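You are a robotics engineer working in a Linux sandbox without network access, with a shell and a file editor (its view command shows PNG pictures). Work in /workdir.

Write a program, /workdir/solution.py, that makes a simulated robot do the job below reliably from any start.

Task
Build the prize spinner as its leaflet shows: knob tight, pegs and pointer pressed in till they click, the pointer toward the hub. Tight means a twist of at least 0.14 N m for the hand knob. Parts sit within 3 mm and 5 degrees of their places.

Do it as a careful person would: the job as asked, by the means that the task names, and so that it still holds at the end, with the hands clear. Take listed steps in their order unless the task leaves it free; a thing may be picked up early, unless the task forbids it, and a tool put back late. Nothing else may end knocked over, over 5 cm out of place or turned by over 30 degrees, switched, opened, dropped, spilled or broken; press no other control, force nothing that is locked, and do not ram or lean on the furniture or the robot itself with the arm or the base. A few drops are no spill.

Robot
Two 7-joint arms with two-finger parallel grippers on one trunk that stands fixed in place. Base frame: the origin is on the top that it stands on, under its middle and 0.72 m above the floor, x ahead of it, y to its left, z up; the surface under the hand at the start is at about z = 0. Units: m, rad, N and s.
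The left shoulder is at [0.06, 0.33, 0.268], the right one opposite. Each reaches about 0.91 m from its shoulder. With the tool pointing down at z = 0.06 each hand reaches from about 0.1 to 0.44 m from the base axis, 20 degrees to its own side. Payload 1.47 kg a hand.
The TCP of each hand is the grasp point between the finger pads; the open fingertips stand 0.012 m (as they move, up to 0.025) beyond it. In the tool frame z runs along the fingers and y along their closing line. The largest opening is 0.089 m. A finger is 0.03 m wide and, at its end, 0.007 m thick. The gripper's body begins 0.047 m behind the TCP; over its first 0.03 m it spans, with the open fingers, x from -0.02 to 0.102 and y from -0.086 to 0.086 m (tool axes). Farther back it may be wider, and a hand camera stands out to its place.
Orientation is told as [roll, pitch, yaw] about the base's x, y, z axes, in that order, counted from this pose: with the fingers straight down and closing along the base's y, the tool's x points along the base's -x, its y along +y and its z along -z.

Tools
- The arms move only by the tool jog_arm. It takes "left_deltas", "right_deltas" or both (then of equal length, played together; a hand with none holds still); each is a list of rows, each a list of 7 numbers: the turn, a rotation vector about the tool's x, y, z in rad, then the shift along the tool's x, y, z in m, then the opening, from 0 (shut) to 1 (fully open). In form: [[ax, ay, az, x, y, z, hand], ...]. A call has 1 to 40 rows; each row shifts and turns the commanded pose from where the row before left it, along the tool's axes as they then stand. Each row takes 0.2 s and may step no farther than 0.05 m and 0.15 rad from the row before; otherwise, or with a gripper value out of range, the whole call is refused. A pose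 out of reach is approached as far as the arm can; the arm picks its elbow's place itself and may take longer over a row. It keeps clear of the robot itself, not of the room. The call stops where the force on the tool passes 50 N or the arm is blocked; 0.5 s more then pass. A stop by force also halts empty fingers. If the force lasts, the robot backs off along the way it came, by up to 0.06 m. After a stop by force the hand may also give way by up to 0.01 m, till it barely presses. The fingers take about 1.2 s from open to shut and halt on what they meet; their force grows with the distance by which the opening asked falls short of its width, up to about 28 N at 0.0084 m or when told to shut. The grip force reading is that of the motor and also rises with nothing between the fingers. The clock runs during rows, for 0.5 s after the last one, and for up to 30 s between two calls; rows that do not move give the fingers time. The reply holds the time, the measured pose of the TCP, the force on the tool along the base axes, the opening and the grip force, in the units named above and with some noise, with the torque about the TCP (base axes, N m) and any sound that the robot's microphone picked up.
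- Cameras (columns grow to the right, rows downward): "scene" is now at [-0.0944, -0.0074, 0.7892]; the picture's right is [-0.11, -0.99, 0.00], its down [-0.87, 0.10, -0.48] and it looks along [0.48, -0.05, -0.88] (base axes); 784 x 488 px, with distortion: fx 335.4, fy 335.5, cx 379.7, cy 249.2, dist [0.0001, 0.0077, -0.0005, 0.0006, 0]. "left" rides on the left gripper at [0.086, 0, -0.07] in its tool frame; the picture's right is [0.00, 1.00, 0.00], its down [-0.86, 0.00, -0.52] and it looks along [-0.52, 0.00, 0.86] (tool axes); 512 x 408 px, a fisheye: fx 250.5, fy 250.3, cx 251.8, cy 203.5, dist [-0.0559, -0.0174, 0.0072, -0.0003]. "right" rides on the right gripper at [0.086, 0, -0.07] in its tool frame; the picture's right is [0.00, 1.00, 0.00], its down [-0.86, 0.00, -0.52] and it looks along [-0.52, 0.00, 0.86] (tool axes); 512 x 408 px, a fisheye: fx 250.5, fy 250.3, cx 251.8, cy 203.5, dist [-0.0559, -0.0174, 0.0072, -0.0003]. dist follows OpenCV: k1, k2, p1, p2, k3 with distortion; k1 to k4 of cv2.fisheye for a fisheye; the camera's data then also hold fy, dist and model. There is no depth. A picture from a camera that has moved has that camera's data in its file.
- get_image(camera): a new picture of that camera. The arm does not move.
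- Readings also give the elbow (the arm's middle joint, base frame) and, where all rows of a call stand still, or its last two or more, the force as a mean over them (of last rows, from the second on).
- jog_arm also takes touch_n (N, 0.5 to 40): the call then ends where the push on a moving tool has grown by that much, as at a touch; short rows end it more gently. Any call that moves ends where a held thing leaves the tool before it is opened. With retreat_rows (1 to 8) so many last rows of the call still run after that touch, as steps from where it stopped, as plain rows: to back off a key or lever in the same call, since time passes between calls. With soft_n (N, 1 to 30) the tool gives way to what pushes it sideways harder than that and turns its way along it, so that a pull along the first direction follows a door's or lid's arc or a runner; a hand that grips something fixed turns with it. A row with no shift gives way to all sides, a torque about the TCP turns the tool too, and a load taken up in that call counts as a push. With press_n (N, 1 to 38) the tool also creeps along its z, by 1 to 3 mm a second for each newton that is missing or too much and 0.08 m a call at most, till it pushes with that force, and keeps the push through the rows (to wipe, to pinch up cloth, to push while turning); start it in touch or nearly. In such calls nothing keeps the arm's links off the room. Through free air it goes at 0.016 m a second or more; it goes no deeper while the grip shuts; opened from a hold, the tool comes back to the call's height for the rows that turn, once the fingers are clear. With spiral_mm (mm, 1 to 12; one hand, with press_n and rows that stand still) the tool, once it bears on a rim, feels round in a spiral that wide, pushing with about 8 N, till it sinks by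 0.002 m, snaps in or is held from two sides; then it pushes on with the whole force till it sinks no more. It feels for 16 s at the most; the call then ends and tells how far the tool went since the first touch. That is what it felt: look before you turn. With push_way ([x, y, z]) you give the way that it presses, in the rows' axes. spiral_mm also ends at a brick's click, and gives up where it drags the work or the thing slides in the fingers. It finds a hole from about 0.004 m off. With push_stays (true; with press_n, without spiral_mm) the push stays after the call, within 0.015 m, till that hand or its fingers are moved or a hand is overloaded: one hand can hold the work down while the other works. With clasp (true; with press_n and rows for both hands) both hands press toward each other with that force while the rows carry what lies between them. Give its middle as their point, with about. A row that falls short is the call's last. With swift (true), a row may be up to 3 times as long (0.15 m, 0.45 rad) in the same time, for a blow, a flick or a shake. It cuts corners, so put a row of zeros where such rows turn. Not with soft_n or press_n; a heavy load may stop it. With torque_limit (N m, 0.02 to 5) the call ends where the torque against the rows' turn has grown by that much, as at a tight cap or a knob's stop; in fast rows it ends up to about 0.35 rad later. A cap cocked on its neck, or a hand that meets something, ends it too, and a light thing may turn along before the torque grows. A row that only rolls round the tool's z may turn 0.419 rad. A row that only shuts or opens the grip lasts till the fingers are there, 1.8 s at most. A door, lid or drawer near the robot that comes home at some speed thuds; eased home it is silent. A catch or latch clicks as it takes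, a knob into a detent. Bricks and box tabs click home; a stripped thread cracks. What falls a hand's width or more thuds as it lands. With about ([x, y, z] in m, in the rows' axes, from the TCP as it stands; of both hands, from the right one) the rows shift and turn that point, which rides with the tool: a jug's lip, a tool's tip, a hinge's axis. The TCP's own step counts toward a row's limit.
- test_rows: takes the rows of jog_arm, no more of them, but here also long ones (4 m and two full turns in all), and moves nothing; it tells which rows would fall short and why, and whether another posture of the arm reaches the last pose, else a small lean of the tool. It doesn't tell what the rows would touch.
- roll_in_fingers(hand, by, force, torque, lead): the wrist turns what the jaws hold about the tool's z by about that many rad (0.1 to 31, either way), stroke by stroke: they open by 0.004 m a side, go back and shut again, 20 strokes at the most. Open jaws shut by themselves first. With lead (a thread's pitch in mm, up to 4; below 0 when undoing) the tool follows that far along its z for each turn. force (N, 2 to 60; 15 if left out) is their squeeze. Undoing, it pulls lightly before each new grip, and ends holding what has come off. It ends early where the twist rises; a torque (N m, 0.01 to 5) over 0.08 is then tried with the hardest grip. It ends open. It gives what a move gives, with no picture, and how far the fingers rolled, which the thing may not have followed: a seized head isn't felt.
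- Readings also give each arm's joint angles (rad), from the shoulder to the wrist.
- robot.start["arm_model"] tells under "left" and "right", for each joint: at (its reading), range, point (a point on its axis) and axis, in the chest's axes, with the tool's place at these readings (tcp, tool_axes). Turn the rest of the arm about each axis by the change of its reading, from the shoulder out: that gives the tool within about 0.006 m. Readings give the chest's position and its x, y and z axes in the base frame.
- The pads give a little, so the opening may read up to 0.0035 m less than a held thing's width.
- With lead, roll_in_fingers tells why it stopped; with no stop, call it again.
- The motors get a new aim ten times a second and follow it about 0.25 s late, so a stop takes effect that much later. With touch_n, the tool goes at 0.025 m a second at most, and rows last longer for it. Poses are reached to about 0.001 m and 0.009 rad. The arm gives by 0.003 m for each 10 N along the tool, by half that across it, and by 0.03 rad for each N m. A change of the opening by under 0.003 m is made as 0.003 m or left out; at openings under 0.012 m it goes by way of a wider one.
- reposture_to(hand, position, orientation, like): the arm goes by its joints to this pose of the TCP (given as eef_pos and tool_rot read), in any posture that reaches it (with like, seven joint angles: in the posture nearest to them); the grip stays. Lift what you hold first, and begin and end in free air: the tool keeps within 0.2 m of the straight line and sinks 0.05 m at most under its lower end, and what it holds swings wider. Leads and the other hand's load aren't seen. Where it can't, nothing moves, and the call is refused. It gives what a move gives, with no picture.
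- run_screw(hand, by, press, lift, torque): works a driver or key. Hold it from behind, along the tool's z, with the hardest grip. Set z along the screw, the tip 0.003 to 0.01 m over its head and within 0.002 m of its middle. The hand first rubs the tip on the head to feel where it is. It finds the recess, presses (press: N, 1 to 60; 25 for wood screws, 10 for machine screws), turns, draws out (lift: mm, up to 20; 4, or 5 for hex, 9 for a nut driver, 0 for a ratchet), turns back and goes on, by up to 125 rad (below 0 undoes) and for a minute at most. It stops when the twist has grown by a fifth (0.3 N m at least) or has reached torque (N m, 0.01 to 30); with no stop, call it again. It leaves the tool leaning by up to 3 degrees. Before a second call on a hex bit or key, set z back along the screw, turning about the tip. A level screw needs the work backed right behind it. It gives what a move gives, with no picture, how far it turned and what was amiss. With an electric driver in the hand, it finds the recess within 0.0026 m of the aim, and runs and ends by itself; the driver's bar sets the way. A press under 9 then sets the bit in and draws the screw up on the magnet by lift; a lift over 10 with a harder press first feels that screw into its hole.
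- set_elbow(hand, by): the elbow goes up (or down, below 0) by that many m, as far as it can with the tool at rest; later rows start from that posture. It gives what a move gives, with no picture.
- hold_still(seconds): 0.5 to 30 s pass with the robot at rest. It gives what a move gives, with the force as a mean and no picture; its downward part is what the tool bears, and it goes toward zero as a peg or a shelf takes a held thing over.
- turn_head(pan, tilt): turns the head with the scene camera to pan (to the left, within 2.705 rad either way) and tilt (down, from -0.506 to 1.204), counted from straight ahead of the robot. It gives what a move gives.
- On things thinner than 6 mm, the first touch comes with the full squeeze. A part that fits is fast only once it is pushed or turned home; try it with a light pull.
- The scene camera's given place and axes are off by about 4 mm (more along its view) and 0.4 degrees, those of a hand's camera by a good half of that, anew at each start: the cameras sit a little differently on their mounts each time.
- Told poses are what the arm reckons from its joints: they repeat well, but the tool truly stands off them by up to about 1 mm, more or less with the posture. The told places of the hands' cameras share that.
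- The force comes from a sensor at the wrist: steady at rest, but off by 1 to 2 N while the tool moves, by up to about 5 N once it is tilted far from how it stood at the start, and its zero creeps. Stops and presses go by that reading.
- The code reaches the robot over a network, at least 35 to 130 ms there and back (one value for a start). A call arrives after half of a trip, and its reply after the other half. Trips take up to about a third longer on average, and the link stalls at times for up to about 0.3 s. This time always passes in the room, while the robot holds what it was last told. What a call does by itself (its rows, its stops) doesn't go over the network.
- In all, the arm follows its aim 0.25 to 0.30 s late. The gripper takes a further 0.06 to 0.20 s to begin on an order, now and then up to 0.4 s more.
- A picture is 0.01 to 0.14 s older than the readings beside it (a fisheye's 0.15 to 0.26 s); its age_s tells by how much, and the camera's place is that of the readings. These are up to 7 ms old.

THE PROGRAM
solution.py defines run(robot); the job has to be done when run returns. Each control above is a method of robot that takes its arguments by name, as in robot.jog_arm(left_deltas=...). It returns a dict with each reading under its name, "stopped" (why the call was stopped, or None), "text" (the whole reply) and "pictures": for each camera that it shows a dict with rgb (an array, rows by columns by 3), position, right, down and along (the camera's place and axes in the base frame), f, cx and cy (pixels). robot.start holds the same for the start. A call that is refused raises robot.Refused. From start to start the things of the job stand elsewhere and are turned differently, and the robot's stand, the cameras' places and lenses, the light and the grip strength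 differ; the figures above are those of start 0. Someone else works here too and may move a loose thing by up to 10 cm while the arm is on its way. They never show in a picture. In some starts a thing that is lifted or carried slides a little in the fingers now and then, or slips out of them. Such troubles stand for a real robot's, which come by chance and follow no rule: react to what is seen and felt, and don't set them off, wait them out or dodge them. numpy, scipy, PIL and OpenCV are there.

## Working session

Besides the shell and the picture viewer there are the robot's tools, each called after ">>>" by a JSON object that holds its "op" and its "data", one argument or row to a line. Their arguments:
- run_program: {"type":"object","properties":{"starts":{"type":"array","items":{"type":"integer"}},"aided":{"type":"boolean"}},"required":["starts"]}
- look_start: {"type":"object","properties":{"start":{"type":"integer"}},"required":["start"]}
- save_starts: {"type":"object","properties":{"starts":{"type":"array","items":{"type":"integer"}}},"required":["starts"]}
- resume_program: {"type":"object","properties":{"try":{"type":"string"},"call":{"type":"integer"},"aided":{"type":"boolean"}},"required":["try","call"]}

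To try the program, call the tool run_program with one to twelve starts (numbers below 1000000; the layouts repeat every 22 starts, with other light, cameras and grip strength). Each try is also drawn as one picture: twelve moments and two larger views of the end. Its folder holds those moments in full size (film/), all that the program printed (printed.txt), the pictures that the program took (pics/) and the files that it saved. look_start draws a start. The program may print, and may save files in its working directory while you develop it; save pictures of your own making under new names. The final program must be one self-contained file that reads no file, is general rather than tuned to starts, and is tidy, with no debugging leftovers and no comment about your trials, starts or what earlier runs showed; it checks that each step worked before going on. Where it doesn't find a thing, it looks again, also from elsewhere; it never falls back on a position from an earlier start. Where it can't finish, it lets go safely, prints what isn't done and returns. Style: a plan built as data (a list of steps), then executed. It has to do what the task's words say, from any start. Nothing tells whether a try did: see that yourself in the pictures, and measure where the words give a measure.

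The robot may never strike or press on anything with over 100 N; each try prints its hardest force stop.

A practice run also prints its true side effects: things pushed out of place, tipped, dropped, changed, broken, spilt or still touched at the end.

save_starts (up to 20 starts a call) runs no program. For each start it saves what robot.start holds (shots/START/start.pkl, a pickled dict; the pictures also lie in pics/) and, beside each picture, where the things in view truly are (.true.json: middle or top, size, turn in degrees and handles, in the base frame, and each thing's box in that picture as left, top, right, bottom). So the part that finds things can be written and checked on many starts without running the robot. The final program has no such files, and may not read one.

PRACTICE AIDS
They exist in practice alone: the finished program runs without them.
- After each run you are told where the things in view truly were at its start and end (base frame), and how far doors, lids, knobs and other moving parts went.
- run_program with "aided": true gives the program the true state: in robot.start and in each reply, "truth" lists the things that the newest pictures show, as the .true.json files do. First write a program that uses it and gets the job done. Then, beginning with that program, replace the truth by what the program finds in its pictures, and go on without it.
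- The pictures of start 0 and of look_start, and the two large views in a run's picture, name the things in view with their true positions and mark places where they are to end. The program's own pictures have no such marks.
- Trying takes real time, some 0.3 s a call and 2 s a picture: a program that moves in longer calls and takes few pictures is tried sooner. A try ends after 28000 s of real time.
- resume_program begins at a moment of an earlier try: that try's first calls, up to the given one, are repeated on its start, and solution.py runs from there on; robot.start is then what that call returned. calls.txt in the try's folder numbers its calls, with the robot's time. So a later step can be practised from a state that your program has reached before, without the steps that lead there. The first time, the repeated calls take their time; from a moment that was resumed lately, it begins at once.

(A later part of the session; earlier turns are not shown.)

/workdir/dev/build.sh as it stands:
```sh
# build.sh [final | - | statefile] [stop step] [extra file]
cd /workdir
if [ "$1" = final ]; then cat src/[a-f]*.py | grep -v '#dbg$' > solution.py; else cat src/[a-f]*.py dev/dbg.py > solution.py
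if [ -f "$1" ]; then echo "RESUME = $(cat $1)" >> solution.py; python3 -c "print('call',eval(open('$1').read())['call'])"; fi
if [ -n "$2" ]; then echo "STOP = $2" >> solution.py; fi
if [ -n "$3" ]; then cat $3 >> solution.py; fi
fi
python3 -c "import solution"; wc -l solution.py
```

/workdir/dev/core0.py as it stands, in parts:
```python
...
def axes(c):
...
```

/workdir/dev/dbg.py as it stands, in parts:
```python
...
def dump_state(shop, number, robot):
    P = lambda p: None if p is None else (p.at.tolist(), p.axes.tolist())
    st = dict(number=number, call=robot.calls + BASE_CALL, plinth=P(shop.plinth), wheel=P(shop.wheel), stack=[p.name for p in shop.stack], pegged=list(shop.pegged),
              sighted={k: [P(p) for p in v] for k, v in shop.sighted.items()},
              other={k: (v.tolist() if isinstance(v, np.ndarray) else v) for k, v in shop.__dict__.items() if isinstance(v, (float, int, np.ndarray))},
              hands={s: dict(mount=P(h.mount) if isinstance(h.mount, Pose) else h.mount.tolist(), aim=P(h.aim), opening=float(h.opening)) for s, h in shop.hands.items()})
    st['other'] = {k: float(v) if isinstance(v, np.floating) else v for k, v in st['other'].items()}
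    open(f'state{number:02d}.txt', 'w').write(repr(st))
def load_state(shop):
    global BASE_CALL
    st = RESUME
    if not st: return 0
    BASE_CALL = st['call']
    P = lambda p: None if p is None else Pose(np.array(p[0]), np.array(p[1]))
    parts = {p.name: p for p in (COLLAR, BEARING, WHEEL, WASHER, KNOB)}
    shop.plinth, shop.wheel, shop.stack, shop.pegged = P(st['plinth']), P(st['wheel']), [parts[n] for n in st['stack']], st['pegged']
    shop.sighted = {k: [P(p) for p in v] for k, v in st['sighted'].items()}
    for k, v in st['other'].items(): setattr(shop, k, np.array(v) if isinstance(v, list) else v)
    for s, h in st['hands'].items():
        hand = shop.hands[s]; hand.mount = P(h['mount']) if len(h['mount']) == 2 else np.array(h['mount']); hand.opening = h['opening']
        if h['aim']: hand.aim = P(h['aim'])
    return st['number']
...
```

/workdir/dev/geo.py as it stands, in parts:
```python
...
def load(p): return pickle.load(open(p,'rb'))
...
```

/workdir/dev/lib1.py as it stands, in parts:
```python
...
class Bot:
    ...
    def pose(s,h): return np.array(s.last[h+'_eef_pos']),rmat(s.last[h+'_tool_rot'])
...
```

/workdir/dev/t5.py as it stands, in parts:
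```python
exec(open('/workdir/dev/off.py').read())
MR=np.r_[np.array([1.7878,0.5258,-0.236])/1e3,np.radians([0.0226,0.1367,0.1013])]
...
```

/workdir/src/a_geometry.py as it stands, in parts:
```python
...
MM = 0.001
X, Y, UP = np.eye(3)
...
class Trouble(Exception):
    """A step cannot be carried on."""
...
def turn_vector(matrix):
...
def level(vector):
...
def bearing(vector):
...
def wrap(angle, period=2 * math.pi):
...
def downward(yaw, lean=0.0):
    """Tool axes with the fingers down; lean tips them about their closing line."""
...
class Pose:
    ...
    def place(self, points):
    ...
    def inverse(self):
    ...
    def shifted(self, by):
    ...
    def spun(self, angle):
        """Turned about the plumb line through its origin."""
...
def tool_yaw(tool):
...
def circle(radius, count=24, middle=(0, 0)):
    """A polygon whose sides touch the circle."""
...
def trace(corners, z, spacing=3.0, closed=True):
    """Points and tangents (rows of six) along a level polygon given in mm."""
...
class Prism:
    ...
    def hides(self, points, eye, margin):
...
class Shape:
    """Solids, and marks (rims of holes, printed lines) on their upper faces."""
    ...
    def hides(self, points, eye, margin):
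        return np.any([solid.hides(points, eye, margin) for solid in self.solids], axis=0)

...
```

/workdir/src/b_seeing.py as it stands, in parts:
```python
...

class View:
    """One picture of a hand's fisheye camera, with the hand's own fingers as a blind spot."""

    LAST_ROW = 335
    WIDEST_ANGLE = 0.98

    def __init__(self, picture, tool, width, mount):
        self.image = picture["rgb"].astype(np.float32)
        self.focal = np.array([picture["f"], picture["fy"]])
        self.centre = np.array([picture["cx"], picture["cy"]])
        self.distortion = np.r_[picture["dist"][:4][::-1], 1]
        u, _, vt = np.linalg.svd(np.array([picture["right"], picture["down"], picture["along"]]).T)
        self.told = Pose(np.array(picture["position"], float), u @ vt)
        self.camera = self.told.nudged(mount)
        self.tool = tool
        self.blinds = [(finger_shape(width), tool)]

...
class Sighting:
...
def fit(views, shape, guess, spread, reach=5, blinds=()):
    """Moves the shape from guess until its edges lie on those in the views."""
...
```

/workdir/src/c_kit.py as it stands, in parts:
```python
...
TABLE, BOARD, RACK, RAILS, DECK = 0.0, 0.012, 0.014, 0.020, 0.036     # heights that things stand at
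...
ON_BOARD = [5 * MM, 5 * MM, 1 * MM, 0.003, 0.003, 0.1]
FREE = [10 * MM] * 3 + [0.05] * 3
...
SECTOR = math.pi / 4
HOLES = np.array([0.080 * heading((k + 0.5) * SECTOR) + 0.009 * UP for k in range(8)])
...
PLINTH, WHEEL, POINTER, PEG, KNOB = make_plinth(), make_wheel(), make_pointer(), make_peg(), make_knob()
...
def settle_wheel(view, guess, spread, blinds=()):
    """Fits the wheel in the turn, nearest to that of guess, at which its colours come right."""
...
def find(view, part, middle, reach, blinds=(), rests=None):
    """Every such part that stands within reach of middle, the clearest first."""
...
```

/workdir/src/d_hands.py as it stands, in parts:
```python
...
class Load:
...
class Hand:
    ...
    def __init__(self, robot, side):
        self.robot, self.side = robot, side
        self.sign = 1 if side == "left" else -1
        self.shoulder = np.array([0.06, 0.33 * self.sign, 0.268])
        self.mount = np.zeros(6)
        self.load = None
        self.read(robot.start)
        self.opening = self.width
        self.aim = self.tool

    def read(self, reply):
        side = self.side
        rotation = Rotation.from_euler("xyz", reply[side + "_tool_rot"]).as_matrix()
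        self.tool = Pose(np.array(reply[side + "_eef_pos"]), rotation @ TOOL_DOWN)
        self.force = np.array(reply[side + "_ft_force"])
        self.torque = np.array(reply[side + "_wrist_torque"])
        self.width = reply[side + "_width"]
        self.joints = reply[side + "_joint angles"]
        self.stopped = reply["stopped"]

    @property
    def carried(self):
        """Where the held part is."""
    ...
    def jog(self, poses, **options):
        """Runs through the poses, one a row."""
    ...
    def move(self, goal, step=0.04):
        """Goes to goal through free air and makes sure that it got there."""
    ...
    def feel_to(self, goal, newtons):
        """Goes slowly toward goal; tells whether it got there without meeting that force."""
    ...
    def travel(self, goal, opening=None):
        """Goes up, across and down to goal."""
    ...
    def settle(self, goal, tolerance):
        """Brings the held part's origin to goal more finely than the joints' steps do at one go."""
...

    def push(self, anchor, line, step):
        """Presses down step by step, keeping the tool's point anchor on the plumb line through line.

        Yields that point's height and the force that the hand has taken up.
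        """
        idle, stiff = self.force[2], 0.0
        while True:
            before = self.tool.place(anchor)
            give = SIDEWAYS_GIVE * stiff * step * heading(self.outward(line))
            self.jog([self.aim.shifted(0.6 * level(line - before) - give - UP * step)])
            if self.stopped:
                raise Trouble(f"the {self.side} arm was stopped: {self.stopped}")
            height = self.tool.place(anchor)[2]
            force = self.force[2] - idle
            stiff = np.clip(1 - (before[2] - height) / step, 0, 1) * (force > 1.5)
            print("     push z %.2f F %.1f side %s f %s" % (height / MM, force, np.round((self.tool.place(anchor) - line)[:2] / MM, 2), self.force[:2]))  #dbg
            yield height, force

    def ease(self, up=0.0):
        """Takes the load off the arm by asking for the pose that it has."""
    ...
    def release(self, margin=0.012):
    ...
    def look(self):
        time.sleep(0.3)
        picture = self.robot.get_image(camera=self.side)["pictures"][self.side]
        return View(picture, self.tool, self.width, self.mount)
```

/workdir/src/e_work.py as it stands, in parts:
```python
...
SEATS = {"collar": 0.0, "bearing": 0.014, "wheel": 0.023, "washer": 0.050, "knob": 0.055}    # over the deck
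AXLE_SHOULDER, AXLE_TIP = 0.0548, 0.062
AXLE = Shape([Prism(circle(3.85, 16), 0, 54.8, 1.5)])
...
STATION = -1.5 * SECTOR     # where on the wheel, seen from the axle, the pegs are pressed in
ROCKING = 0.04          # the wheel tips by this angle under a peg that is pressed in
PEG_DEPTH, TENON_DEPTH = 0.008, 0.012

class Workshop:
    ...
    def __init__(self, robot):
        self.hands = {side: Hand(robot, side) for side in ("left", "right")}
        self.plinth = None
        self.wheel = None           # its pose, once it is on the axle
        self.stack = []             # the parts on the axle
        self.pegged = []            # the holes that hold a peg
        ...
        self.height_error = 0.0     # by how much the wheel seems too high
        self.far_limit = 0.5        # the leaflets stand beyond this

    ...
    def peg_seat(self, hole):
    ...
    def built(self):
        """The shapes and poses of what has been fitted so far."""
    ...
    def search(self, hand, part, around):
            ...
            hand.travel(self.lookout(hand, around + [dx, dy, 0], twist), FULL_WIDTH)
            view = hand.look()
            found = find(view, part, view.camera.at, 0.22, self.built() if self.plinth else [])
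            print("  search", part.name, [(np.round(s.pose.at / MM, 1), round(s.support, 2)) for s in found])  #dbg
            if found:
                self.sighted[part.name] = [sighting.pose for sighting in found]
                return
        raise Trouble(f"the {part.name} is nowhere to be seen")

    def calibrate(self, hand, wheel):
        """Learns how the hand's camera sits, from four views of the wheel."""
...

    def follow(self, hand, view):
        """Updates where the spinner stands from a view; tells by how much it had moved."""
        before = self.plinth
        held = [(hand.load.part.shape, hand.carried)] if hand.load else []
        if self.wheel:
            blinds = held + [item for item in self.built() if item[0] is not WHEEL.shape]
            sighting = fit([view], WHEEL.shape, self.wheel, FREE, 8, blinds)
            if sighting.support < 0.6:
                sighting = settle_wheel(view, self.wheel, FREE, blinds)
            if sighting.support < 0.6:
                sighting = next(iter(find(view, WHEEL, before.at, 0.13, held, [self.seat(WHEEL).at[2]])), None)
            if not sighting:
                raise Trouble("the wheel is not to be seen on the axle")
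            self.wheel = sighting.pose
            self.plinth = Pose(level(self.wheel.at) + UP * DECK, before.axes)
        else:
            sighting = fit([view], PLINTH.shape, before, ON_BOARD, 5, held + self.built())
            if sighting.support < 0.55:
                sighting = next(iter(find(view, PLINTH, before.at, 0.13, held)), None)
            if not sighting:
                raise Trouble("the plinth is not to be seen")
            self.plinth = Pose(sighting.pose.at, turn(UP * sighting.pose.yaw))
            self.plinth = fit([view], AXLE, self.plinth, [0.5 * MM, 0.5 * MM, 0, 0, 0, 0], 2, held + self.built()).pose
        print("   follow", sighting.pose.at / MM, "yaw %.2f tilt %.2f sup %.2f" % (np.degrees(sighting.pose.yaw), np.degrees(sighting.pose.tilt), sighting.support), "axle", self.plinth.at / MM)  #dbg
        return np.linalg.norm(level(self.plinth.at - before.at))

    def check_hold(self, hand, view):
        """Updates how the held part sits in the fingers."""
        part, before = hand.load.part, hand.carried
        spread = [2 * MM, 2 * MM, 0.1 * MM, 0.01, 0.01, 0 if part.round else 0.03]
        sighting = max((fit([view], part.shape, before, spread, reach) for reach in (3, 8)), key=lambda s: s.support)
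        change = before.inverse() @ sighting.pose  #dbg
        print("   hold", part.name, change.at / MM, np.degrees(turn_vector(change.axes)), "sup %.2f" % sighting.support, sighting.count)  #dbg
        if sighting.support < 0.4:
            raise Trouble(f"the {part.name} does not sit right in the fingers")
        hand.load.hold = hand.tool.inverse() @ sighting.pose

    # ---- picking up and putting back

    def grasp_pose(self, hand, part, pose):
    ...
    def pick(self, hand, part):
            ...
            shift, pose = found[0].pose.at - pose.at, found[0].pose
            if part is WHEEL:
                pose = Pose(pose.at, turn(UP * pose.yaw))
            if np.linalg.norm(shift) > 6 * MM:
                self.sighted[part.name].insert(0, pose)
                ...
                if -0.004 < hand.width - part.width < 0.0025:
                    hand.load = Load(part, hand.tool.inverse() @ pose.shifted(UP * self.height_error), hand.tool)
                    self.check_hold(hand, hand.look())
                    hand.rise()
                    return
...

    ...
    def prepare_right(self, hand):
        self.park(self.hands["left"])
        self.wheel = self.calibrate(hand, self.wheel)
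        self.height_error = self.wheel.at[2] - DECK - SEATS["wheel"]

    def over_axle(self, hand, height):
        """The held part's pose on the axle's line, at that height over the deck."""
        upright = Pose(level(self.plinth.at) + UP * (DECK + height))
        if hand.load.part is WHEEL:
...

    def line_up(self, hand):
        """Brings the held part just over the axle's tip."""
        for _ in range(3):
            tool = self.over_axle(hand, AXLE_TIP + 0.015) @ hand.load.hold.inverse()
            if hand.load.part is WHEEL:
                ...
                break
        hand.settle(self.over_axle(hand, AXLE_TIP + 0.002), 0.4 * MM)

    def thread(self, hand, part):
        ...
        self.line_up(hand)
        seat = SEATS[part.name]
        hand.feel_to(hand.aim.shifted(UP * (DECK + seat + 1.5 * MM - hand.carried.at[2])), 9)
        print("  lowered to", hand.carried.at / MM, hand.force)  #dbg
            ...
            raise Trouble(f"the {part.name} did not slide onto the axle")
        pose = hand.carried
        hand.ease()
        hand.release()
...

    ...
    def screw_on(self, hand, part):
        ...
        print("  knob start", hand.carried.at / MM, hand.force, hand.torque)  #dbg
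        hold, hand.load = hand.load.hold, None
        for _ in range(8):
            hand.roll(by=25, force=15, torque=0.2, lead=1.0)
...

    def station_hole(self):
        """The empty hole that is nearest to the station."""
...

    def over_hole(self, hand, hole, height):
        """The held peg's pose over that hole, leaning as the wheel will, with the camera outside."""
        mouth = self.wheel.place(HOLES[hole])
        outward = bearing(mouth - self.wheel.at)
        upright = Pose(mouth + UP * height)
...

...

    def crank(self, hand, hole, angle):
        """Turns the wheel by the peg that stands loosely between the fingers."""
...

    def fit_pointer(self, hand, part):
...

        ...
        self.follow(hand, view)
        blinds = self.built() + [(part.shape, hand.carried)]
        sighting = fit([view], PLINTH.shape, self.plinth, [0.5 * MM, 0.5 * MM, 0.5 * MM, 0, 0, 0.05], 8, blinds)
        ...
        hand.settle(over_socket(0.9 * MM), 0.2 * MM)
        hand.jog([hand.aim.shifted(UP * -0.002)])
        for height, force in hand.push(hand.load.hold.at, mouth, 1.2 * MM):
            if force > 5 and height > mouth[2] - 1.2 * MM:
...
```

View /workdir/v/a.png

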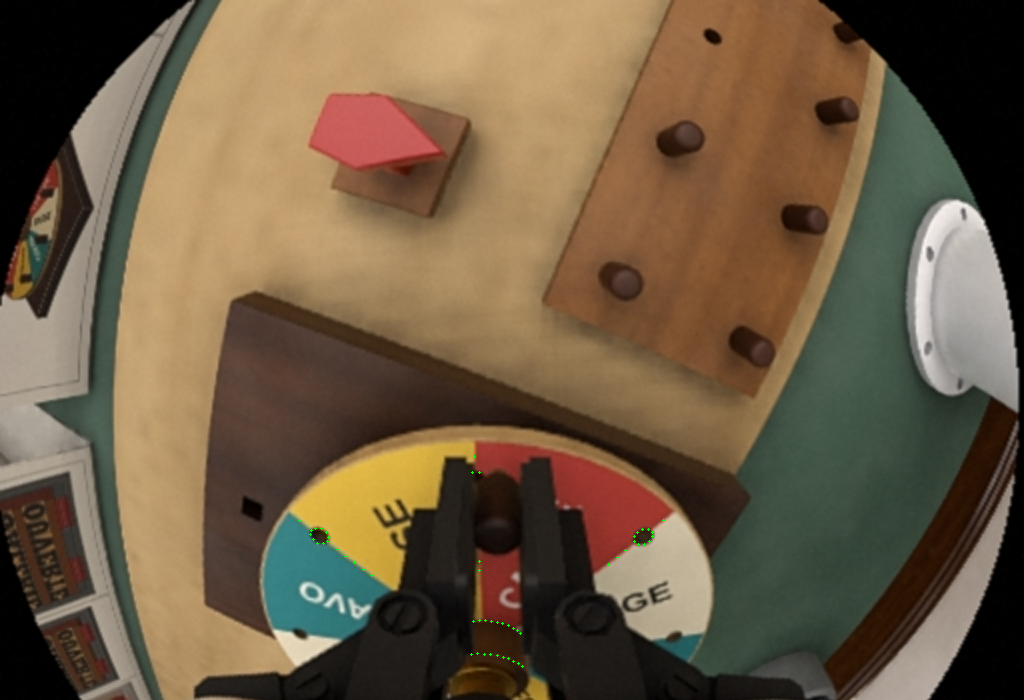

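```bash
cd /workdir; grep -n "snap" -A14 runs/020_start0/printed.txt | cut -c1-160 | tail -12; grep "peg seated" runs/020_start0/printed.txt; python3 - <<'EOF'
import pickle,glob
for f in sorted(glob.glob('/workdir/runs/020_start0/look05[0-1]*')):
    p=pickle.load(open(f,'rb')); print([k for k in p[1]])
EOF
python3 - <<'EOF'
p='/workdir/src/b_seeing.py'; s=open(p).read()
s=s.replace('''        u, _, vt = np.linalg.svd(np.array([picture["right"], picture["down"], picture["along"]]).T)
        self.told = Pose(np.array(picture["position"], float), u @ vt)
''','''        self.told = told_pose(picture)
''')
s=s.replace('''class View:''','''def told_pose(picture):
    u, _, vt = np.linalg.svd(np.array([picture["right"], picture["down"], picture["along"]]).T)
    return Pose(np.array(picture["position"], float), u @ vt)


class View:''')
open(p,'w').write(s)
p='/workdir/src/d_hands.py'; s=open(p).read()
s=s.replace('''        time.sleep(0.3)
        picture = self.robot.get_image(camera=self.side)["pictures"][self.side]
        return View(picture, self.tool, self.width, self.mount)''','''        """A picture at rest.  The camera's pose is told more finely than the tool's, so the view goes by that."""
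        time.sleep(0.45)
        picture = self.robot.get_image(camera=self.side)["pictures"][self.side]
        camera = told_pose(picture)
        self.camera_places.append(camera.inverse() @ self.tool)
        tool = Pose(np.mean([place.at for place in self.camera_places], axis=0),
                    Rotation.from_matrix([place.axes for place in self.camera_places]).mean().as_matrix())
        return View(picture, camera @ tool, self.width, self.mount)''')
s=s.replace('''        self.load = None
        self.read(robot.start)''','''        self.camera_places = []     # the tool in the camera's axes, as told with each picture
        self.load = None
        self.read(robot.start)''')
s=s.replace('''        self.stopped = reply["stopped"]
''','''        self.stopped = reply["stopped"]
        self.clicked = any(line.startswith("heard:") and ("snap" in line or "click" in line)
                           for line in reply["text"].splitlines())
''')
s=s.replace('''    def push(self, anchor, line, step):
        """Presses down step by step, keeping the tool's point anchor on the plumb line through line.

        Yields that point's height and the force that the hand has taken up.
        """
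        idle, stiff = self.force[2], 0.0
        while True:
''','''    def push(self, anchor, line, idle):
        """Presses down step by step, keeping the tool's point anchor on the plumb line through line.

        Yields that point's height and the force beyond idle that the hand has taken up.
        """
        stiff, force = 0.0, 0.0
        while True:
            step = (1.0 if force < 5 else 1.4) * MM
''')
open(p,'w').write(s)
p='/workdir/dev/dbg.py'; s=open(p).read()
s=s.replace("opening=float(h.opening))","opening=float(h.opening), places=[P(q) for q in h.camera_places])")
s=s.replace("        if h['aim']:","        hand.camera_places = [P(q) for q in h.get('places', [])]\n        if h['aim']:")
open(p,'w').write(s)

p='/workdir/src/e_work.py'; s=open(p).read()
a=s.index('    def follow('); b=s.index('    # ---- picking up')
s=s[:a]+'''    def follow(self, hand, view):
        """Updates where the spinner stands from a view; tells by how much it had moved."""
        before = self.plinth
        held = [(hand.load.part.shape, view.tool @ hand.load.hold)] if hand.load else []
        if self.wheel:
            blinds = held + [item for item in self.built() if item[0] is not WHEEL.shape]
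            sighting = max((fit([view], WHEEL.shape, self.wheel.spun(angle), SPINNING, 5, blinds)
                            for angle in (0, -0.04, 0.04)), key=lambda sighting: sighting.support)
            if sighting.support < 0.7:
                sighting = settle_wheel(view, self.wheel, SPINNING, blinds)
            if sighting.support < 0.6:
                sighting = next(iter(find(view, WHEEL, before.at, 0.13, held, [self.wheel.at[2]])), None)
            if not sighting:
                raise Trouble("the wheel is not to be seen on the axle")
            self.wheel = Pose(level(sighting.pose.at) + UP * self.wheel.at[2]).spun(sighting.pose.yaw)
            self.plinth = Pose(level(self.wheel.at) + UP * before.at[2], before.axes)
        else:
            sighting = fit([view], PLINTH.shape, before, ON_BOARD, 5, held + self.built())
            if sighting.support < 0.55:
                sighting = next(iter(find(view, PLINTH, before.at, 0.13, held)), None)
            if not sighting:
                raise Trouble("the plinth is not to be seen")
            self.plinth = Pose(sighting.pose.at).spun(sighting.pose.yaw)
            self.plinth = fit([view], AXLE, self.plinth, [0.5 * MM, 0.5 * MM, 0, 0, 0, 0], 2, held + self.built()).pose
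        print("   follow", sighting.pose.at / MM, "yaw %.2f tilt %.2f sup %.2f" % (np.degrees(sighting.pose.yaw), np.degrees(sighting.pose.tilt), sighting.support), sighting.count)  #dbg
        return np.linalg.norm(level(self.plinth.at - before.at))

    def check_hold(self, hand, view):
        """Updates how the held part sits in the fingers."""
        part, before = hand.load.part, view.tool @ hand.load.hold
        spread = [2 * MM, 2 * MM, 0, 0.01, 0.01, 0 if part.round else 0.03]
        sighting = max((fit([view], part.shape, before, spread, reach) for reach in (3, 8)), key=lambda s: s.support)
        change = before.inverse() @ sighting.pose  #dbg
        print("   hold", part.name, (sighting.pose.at - before.at) @ view.tool.axes / MM, np.degrees(turn_vector(change.axes)), "sup %.2f" % sighting.support, sighting.count)  #dbg
        if sighting.support < 0.4:
            raise Trouble(f"the {part.name} does not sit right in the fingers")
        hand.load.hold = view.tool.inverse() @ sighting.pose

'''+s[b:]
s=s.replace('''                    hand.load = Load(part, hand.tool.inverse() @ pose.shifted(UP * self.height_error), hand.tool)
                    self.check_hold(hand, hand.look())
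''','''                    view = hand.look()
                    hold = view.tool.inverse() @ pose.shifted(UP * self.height_error)
                    hand.load = Load(part, hold.shifted(-Y * hold.at[1]), hand.tool)
                    print("   centred by", hold.at[1] / MM)  #dbg
                    if part is not PEG:
                        self.check_hold(hand, view)
''')
s=s.replace('''        self.wheel = self.calibrate(hand, self.wheel)
        self.height_error = self.wheel.at[2] - DECK - SEATS["wheel"]
''','''        wheel = self.calibrate(hand, self.wheel)
        self.wheel = Pose(wheel.at).spun(wheel.yaw)
        self.plinth = Pose(wheel.at - UP * SEATS["wheel"], self.plinth.axes)
        self.height_error = self.plinth.at[2] - DECK
''')
s=s.replace('''        upright = Pose(level(self.plinth.at) + UP * (DECK + height))''','''        upright = Pose(self.plinth.at + UP * height)''')
s=s.replace('''        hand.settle(self.over_axle(hand, AXLE_TIP + 0.002), 0.4 * MM)
''','''        hand.settle(self.over_axle(hand, AXLE_TIP + 2 * MM), 0.5 * MM)
''')
a=s.index('        seat = SEATS[part.name]\n'); b=s.index('        pose = hand.carried\n')
s=s[:a]+'''        if not hand.feel_to(self.over_axle(hand, AXLE_SHOULDER + 2 * MM) @ hand.load.hold.inverse(), 4):
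            hand.ease(4 * MM)
            raise Trouble(f"the {part.name} missed the axle")
        for offset in DITHER:
            hand.settle(self.over_axle(hand, AXLE_SHOULDER + 1.5 * MM).shifted(hand.tool.axes @ offset), 0.25 * MM)
            idle = hand.force[2]
            hand.jog([hand.aim.shifted(UP * -3.5 * MM)])
            print("  shoulder", (hand.carried.at - self.plinth.at) / MM, hand.force, idle)  #dbg
            if hand.force[2] - idle < 2:
                break
        else:
            hand.ease(4 * MM)
            raise Trouble(f"the {part.name} did not slide onto the axle")
        hand.feel_to(self.over_axle(hand, SEATS[part.name] + 1.5 * MM) @ hand.load.hold.inverse(), 4)
        print("  lowered to", (hand.carried.at - self.plinth.at) / MM, hand.force)  #dbg
'''+s[b:]
s=s.replace('''        if part is WHEEL:
            sighting = Sighting(self.wheel, 1.0, 0)
''','''        if part is WHEEL:
            sighting = fit([view], part.shape, self.wheel, FREE)
''')
s=s.replace('''        hold, hand.load = hand.load.hold, None
''','''        hold = hand.load.hold  #dbg
        hand.ease()
        hand.release(0.008)
        hand.move(Pose(level(self.plinth.at) + UP * hand.tool.at[2], downward(tool_yaw(hand.tool))))
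''')
a=s.index('        for _ in range(3):\n            hole = self.station_hole()'); b=s.index('    def crank(')
s=s[:a]+'''        for offset in DITHER:
            hole, mouth = self.aim_peg(hand)
            offset = offset + X * self.peg_bias
            print("  hole", hole, mouth / MM, "offset", offset / MM)  #dbg
            mouth = mouth + level(hand.tool.axes @ offset)
            hand.settle(self.over_hole(hand, mouth, 1.2 * MM), 0.2 * MM)
            outcome = self.press_peg(hand, mouth)
            print("  outcome", outcome)  #dbg
            if outcome != "missed":
                self.peg_bias += 0.5 * (offset[0] - self.peg_bias)
                break
            hand.ease(4 * MM)
        else:
            raise Trouble("the peg does not find its hole")
        hand.ease(3 * MM)
        hand.release(0.005)
        view = hand.look()
        self.pegged.append(hole)
        self.follow(hand, view)
        seat = self.peg_seat(hole)
        sighting = fit([view], PEG.shape, seat, [0.1 * MM, 0.1 * MM, 2 * MM, 0.04, 0.04, 0], 5, [(WHEEL.shape, self.wheel.shifted(UP * -2 * MM))])
        change = seat.inverse() @ sighting.pose
        print("  peg seated", change.at / MM, np.degrees(turn_vector(change.axes)), sighting.support, sighting.count)  #dbg
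        print("  truth", [(t["centre"], t["tilt"]) for t in hand.robot.truth if "peg" in t["name"] and t["centre"][2] > .05])  #dbg
        self.crank(hand, hole, wrap(self.plinth.yaw + STATION + SECTOR - bearing(seat.at - self.wheel.at)))

    def aim_peg(self, hand):
        """Holds the peg over the next hole and sees both in one picture; gives the hole and its mouth."""
        for _ in range(4):
            mouth = self.wheel.place(HOLES[self.station_hole()])
            hand.travel(self.over_hole(hand, mouth, 0.02) @ hand.load.hold.inverse())
            view = hand.look()
            self.check_hold(hand, view)
            self.follow(hand, view)
            hole = self.station_hole()
            rim = fit([view], HOLE, Pose(self.wheel.place(HOLES[hole])), [MM, MM, 0, 0, 0, 0], 3,
                      [(PEG.shape, view.tool @ hand.load.hold)])
            print("   rim", (rim.pose.at - self.wheel.place(HOLES[hole])) @ view.tool.axes / MM, "sup %.2f" % rim.support, rim.count)  #dbg
            if rim.support > 0.7 and rim.count >= 14 and np.linalg.norm(rim.pose.at - mouth) < 0.01:
                return hole, rim.pose.at
        raise Trouble("the next hole is not to be seen")

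    def press_peg(self, hand, mouth):
        """Tells whether the peg "missed" the hole, "clicked" home or is "stuck" on its way in."""
        idle = hand.force[2]
        hand.jog([hand.aim.shifted(UP * -3.8 * MM)])
        print("     plunged", (hand.carried.at - mouth) / MM, hand.force)  #dbg
        first, entered, clicked = None, False, False
        for height, force in hand.push(hand.load.hold.at, mouth, idle):
            depth = mouth[2] - height
            clicked = clicked or hand.clicked
            if clicked and (force > 8 or depth > PEG_DEPTH + 4.2 * MM):
                return "clicked"
            if force > 20 or depth > PEG_DEPTH + 4.2 * MM:
                return "stuck"
            if first is None and force > 2:
                first = depth, force
            elif first and not entered and force > max(5, first[1] + 1.5):
                print("   slope", (depth - first[0]) / (force - first[1]) / MM, "depth", depth / MM)  #dbg
                entered = (depth - first[0]) / (force - first[1]) > 0.2 * MM or depth > 4.3 * MM
                if not entered:
                    return "missed"

'''+s[b:]
s=s.replace('''    def over_hole(self, hand, hole, height):
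        """The held peg's pose over that hole, leaning as the wheel will, with the camera outside."""
        mouth = self.wheel.place(HOLES[hole])
''','''    def over_hole(self, hand, mouth, height):
        """The held peg's pose over a hole's mouth, leaning as the wheel will, with the camera outside."""
''')
s=s.replace('''PEG_DEPTH, TENON''','''SPINNING = [3 * MM, 3 * MM, 0.1 * MM, 0.002, 0.002, 0.1]
HOLE = Shape([], [trace(circle(3.5, 24), 0)])
DITHER = np.array([[0, 0, 0], [0, 0, 0], [0.4, 0, 0], [-0.4, 0, 0], [0, 0.4, 0], [0, -0.4, 0], [0.8, 0, 0], [-0.8, 0, 0]]) * MM
PEG_DEPTH, TENON''')
s=s.replace('''        self.far_limit = 0.5 ''','''        self.peg_bias = 0.0         # where along the tool's x the pegs have found their holes
        self.far_limit = 0.5 ''')
s=s.replace('''        hand.jog([hand.aim.shifted(UP * -0.002)])
        for height, force in hand.push(hand.load.hold.at, mouth, 1.2 * MM):''','''        idle = hand.force[2]
        hand.jog([hand.aim.shifted(UP * -0.002)])
        for height, force in hand.push(hand.load.hold.at, mouth, idle):''')
s=s.replace("blinds = self.built() + [(part.shape, hand.carried)]","blinds = self.built() + [(part.shape, view.tool @ hand.load.hold)]")
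open(p,'w').write(s)
EOF
python3 - <<'EOF'
import numpy as np
from scipy.spatial.transform import Rotation as R
P=lambda at,yaw:(at,R.from_rotvec([0,0,yaw]).as_matrix().tolist())
import sys; exec(open('/workdir/dev/off.py').read())
places=[]
for n in range(21,37):
    v=look('020_start0',n); q=v.told.inverse()@v.tool; places.append((q.at.tolist(),q.axes.tolist()))
st=dict(number=8,call=160,plinth=P([.2784,-.0829,.0367],-.014),wheel=P([.2784,-.0829,.0597],-.018),stack=['collar','bearing','wheel','washer','knob'],pegged=[],sighted={},other=dict(height_error=.0007),
 hands=dict(right=dict(mount=np.r_[np.array([1.7878,0.5258,-0.236])/1e3,np.radians([0.0226,0.1367,0.1013])].tolist(),aim=None,opening=.043,places=places)))
open('/workdir/dev/st0_8.txt','w').write(repr(st))
EOF
sh dev/build.sh dev/st0_8.txt
```

```text
214-     push z 57.27 F 9.5 side [-0.1   0.89] f [-1.5  2.1]
215-     push z 56.97 F 11.0 side [0.47 0.93] f [-1.4  2. ]
216-     push z 56.87 F 11.0 side [0.23 0.66] f [-1.1  3.3]
217-     push z 56.47 F 13.0 side [0.23 0.46] f [-1.   3.2]
218-   follow [277.8822 -82.091   60.0671] yaw 4.39 tilt 0.18 sup 1.00 axle [277.8822 -82.091   36.    ]
219-  peg seated [-0.0145  0.0034  0.2446] [ 1.3119 -0.181   0.    ] 0.9688902497291565 52
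220-== press in peg 2 (call 276, look 51, t 446)
221-  near peg [(array([ 282.1, -286. ,   14. ]), 1.0)]
222-  gripped 0.0115 [0.1332 0.2542 0.2927]
223-   hold peg [ 0.3708  0.3417 -0.0021] [ 0.0709 -0.0689 -0.    ] sup 0.79 42
224-   hold peg [-1.5241 -0.1407  0.0115] [-0.0884  0.8848  0.    ] sup 0.93 40
225-   follow [277.741  -82.0539  60.0613] yaw 43.97 tilt 0.20 sup 0.89 axle [277.741  -82.0539  36.    ]
  peg seated [-0.0145  0.0034  0.2446] [ 1.3119 -0.181   0.    ] 0.9688902497291565 52
['stopped', 'text', 't', 'left_eef_pos', 'left_tool_rot', 'left_ft_force', 'left_mean force', 'left_wrist_torque', 'left_width', 'left_grip_force', 'left_joint angles', 'left_elbow', 'right_eef_pos', 'right_tool_rot', 'right_ft_force', 'right_mean force', 'right_wrist_torque', 'right_width', 'right_grip_force', 'right_joint angles', 'right_elbow', "right joints allow a turn about the tool's z of", 'chest position', 'chest axes', 'head pan, tilt']
['stopped', 'text', 't', 'left_eef_pos', 'left_tool_rot', 'left_ft_force', 'left_wrist_torque', 'left_width', 'left_grip_force', 'left_joint angles', 'left_elbow', 'right_eef_pos', 'right_tool_rot', 'right_ft_force', 'right_wrist_torque', 'right_width', 'right_grip_force', 'right_joint angles', 'right_elbow', "right joints allow a turn about the tool's z of", 'chest position', 'chest axes', 'head pan, tilt']
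call 160
1225 solution.py
```

>>> {"op": "resume_program", "data": {
  "try": "020_start0",
  "call": 160,
  "aided": true
}}

```text
start 0: the program crashed; ended at 369 s after 13 calls; force stops 0; side effects: spinner peg6 is still touched; picture: runs/022_start0/film.png
truly, at the start (base frame, m): spinner plinth middle [0.304, -0.084, 0.055], turned -91.0 degrees; axle collar middle [0.233, 0.322, 0.019], turned -91.0 degrees; thrust bearing middle [0.232, 0.247, 0.017], turned -91.0 degrees; thick washer middle [0.366, -0.402, 0.022], turned -91.0 degrees; painted wheel middle [0.405, 0.268, 0.026], turned -91.0 degrees; wheel peg middle [0.222, -0.228, 0.029], turned -1.0 degrees; wheel peg middle [0.222, -0.286, 0.029], turned -1.0 degrees; wheel peg middle [0.221, -0.344, 0.029], turned -1.0 degrees; wheel peg middle [0.221, -0.402, 0.029], turned -1.0 degrees; wheel peg middle [0.282, -0.228, 0.029], turned -1.0 degrees; wheel peg middle [0.282, -0.286, 0.029], turned -1.0 degrees; wheel peg middle [0.281, -0.344, 0.029], turned -1.0 degrees; wheel peg middle [0.281, -0.402, 0.029], turned -1.0 degrees; hand knob middle [0.367, -0.324, 0.023], turned -1.0 degrees; wheel pointer middle [0.366, -0.244, 0.046], turned -91.0 degrees; spinner board middle [0.344, -0.034, 0.013], turned -91.0 degrees
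truly, at the end (base frame, m): spinner plinth middle [0.303, -0.083, 0.055], turned -91.0 degrees; thick washer middle [0.278, -0.082, 0.088], turned -143.0 degrees; painted wheel middle [0.278, -0.082, 0.072], turned -91.0 degrees; wheel peg middle [0.222, -0.228, 0.029], turned -1.0 degrees; wheel peg middle [0.222, -0.286, 0.029], turned -1.0 degrees; wheel peg middle [0.221, -0.344, 0.029], turned -1.0 degrees; wheel peg middle [0.221, -0.402, 0.029], turned -1.0 degrees; wheel peg middle [0.282, -0.228, 0.029], turned -1.0 degrees; wheel peg middle [0.282, -0.286, 0.029], turned -1.0 degrees; wheel peg middle [0.308, -0.158, 0.103], turned 80.0 degrees; wheel peg middle [0.281, -0.402, 0.029], turned -1.0 degrees; hand knob middle [0.278, -0.082, 0.102], turned 98.0 degrees; wheel pointer middle [0.366, -0.244, 0.046], turned -91.0 degrees; spinner board middle [0.344, -0.034, 0.013], turned -91.0 degrees; leaflet middle [0.626, -0.291, 0.133], turned -92.0 degrees; leaflet middle [0.632, 0.17, 0.133], turned -90.0 degrees
== press in peg 1 (call 0, look 0, t 349)
  search peg [(array([ 281.4, -344.9,   14. ]), 1.0), (array([ 281.9, -286.5,   14. ]), 1.0), (array([ 221.7, -285.9,   14. ]), 1.0), (array([ 221.1, -344.1,   14. ]), 1.0), (array([ 280.9, -403. ,   14. ]), 1.0), (array([ 222.2, -227.8,   14. ]), 1.0), (array([ 282.4, -228.4,   14. ]), 1.0)]
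  near peg [(array([ 282.2, -344.1,   14. ]), 1.0)]
  gripped 0.012 [ 0.173   0.2645 -0.4073]
   centred by 0.2417535743768351
   hold peg [0.1536 0.5237 0.0291] [-0.1701  0.1927 -0.    ] sup 0.85 42
   follow [277.9682 -82.3305  59.7928] yaw -0.92 tilt 0.05 sup 0.93 58
Traceback (most recent call last):
  File "solution.py", line 1172, in run
    if not carry_out(step, shop, robot):
           ~~~~~~~~~^^^^^^^^^^^^^^^^^^^
  File "solution.py", line 1156, in carry_out
    step.skill(shop, shop.hands[step.side], *step.parts)
    ~~~~~~~~~~^^^^^^^^^^^^^^^^^^^^^^^^^^^^^^^^^^^^^^^^^^
  File "solution.py", line 1014, in fit_peg
    hole, mouth = self.aim_peg(hand)
                  ~~~~~~~~~~~~^^^^^^
  File "solution.py", line 1048, in aim_peg
    rim = fit([view], HOLE, Pose(self.wheel.place(HOLES[hole])), [MM, MM, 0, 0, 0, 0], 3,
  File "solution.py", line 305, in fit
    found = [view.match(shape, guess.nudged(change), limit, blinds) for view in views]
             ~~~~~~~~~~^^^^^^^^^^^^^^^^^^^^^^^^^^^^^^^^^^^^^^^^^^^^
  File "solution.py", line 244, in match
    edges = edges[self.shows(pose.place(edges[:, :3]), blinds)]
                             ~~~~~~~~~~^^^^^^^^^^^^^^
  File "solution.py", line 75, in place
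    return points @ self.axes.T + self.at
           ~~~~~~~^~~~~~~~~~~~~
ValueError: matmul: Input operand 1 has a mismatch in its core dimension 0, with gufunc signature (n?,k),(k,m?)->(n?,m?) (size 3 is different from 6)
```

```bash
cd /workdir; python3 - <<'EOF'
p='/workdir/src/a_geometry.py'; s=open(p).read()
s=s.replace('''        return np.any([solid.hides(points, eye, margin) for solid in self.solids], axis=0)''','''        hidden = np.zeros(len(points), bool)
        for solid in self.solids:
            hidden |= solid.hides(points, eye, margin)
        return hidden''')
open(p,'w').write(s)
EOF
sh dev/build.sh dev/st0_8.txt; python3 -m pyflakes solution.py 2>&1 | head
```

```text
call 160
1228 solution.py
python3.13: No module named pyflakes
```

>>> {"op": "resume_program", "data": {
  "try": "020_start0",
  "call": 160,
  "aided": true
}}

```text
start 0: the program ran to its end; ended at 813 s after 517 calls; force stops 0; side effects: none; picture: runs/023_start0/film.png
truly, at the start (base frame, m): spinner plinth middle [0.304, -0.084, 0.055], turned -91.0 degrees; axle collar middle [0.233, 0.322, 0.019], turned -91.0 degrees; thrust bearing middle [0.232, 0.247, 0.017], turned -91.0 degrees; thick washer middle [0.366, -0.402, 0.022], turned -91.0 degrees; painted wheel middle [0.405, 0.268, 0.026], turned -91.0 degrees; wheel peg middle [0.222, -0.228, 0.029], turned -1.0 degrees; wheel peg middle [0.222, -0.286, 0.029], turned -1.0 degrees; wheel peg middle [0.221, -0.344, 0.029], turned -1.0 degrees; wheel peg middle [0.221, -0.402, 0.029], turned -1.0 degrees; wheel peg middle [0.282, -0.228, 0.029], turned -1.0 degrees; wheel peg middle [0.282, -0.286, 0.029], turned -1.0 degrees; wheel peg middle [0.281, -0.344, 0.029], turned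 -1.0 degrees; wheel peg middle [0.281, -0.402, 0.029], turned -1.0 degrees; hand knob middle [0.367, -0.324, 0.023], turned -1.0 degrees; wheel pointer middle [0.366, -0.244, 0.046], turned -91.0 degrees; spinner board middle [0.344, -0.034, 0.013], turned -91.0 degrees
truly, at the end (base frame, m): spinner plinth middle [0.303, -0.083, 0.055], turned -91.0 degrees; thick washer middle [0.279, -0.082, 0.088], turned 56.0 degrees; painted wheel middle [0.279, -0.082, 0.072], turned 115.0 degrees; wheel peg middle [0.222, -0.228, 0.029], turned -1.0 degrees; wheel peg middle [0.359, -0.079, 0.075], turned 135.0 degrees; wheel peg middle [0.356, -0.107, 0.083], turned 84.0 degrees; wheel peg middle [0.221, -0.402, 0.029], turned -1.0 degrees; wheel peg middle [0.282, -0.228, 0.029], turned -1.0 degrees; wheel peg middle [0.333, -0.024, 0.076], turned -177.0 degrees; wheel peg middle [0.22, -0.027, 0.075], turned -77.0 degrees; wheel peg middle [0.281, -0.403, 0.029], turned 2.0 degrees; hand knob middle [0.278, -0.082, 0.102], turned 98.0 degrees; wheel pointer middle [0.366, -0.244, 0.046], turned -91.0 degrees; leaflet middle [0.632, 0.17, 0.133], turned -90.0 degrees; leaflet middle [0.626, -0.291, 0.133], turned -92.0 degrees; spinner board middle [0.344, -0.034, 0.013], turned -91.0 degrees
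 -2.2376] [ 0.7 -0.2  0.3]
     push z 65.56 F 0.4 side [0.11 0.33] f [0.4 0. ]
     push z 64.76 F 2.4 side [-0.12 -0.51] f [-0.3  0.1]
     push z 64.76 F 2.8 side [ 0.21 -0.37] f [-0.1 -0.2]
     push z 64.56 F 4.6 side [1.08 0.16] f [ 0.1 -0.8]
     push z 64.27 F 6.7 side [ 0.27 -0.07] f [ 1.3 -1.3]
   slope 0.11441518648444558 depth 4.43415141033067
     push z 64.07 F 11.0 side [0.51 0.24] f [ 1.4 -1.9]
     push z 63.77 F 13.0 side [0.77 0.47] f [ 0.7 -2.3]
     push z 63.37 F 14.0 side [0.64 0.61] f [ 1.2 -1.4]
     push z 61.96 F 14.3 side [0.37 0.3 ] f [1.  0.1]
     push z 60.96 F 15.0 side [0.37 0.2 ] f [ 1.1 -0.2]
     push z 59.97 F 14.4 side [-0.57 -0.04] f [ 1.9 -0.8]
     push z 57.36 F 12.7 side [-1.06 -0.06] f [ 0.3 -0.6]
     push z 56.86 F 15.6 side [-0.76  0.14] f [-0.3 -1.3]
     push z 56.16 F 16.5 side [-0.29  0.07] f [-0.8 -0.1]
  outcome stuck
   follow [277.6204 -81.917   59.7196] yaw -177.26 tilt 0.02 sup 0.97 30
  peg seated [-0.0337 -0.0072  2.3349] [ 0.7306 -0.8738  0.    ] 0.47382652759552 52
  truth [([0.353, -0.109, 0.075], 1), ([0.313, -0.155, 0.083], 5), ([0.35, -0.048, 0.076], 2), ([0.244, -0.009, 0.075], 1)]
== press in peg 5 (call 486, look 40, t 771)
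  near peg [(array([ 281.6, -402.1,   14. ]), 1.0)]
  gripped 0.0115 [ 0.1556 -0.5353 -0.9073]
   centred by 0.6110605889526055
   hold peg [0.1416 0.5826 0.0272] [0.208  0.1786 0.    ] sup 0.83 41
press in peg 5: the wheel is not to be seen on the axle
   hold peg [ 0.2263 -0.2164  0.0464] [-0.46    0.3363 -0.    ] sup 0.79 42
press in peg 5: the wheel is not to be seen on the axle
   hold peg [-0.0408  0.0622 -0.0078] [-0.0672  0.2242 -0.    ] sup 0.78 42
press in peg 5: the wheel is not to be seen on the axle
   hold peg [0.0098 0.1462 0.0018] [ 0.3761 -0.0946 -0.    ] sup 0.73 41
press in peg 5: the wheel is not to be seen on the axle
   hold peg [-0.0543  0.002  -0.0103] [ 0.0891 -0.0219 -0.    ] sup 0.76 41
press in peg 5: the wheel is not to be seen on the axle
   hold peg [-0.0064  0.0897 -0.0019] [0.1454 0.0198 0.    ] sup 0.80 41
press in peg 5: the wheel is not to be seen on the axle
   hold peg [-0.0073  0.0136 -0.0015] [ 0.0551 -0.0775  0.    ] sup 0.83 41
press in peg 5: the wheel is not to be seen on the axle
   hold peg [-0.0232  0.0062 -0.0045] [ 0.0576 -0.0295 -0.    ] sup 0.83 41
press in peg 5: the wheel is not to be seen on the axle
Not done: press in peg 5; press in peg 6; press in peg 7; press in peg 8; press in the pointer; clear the hands away
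```

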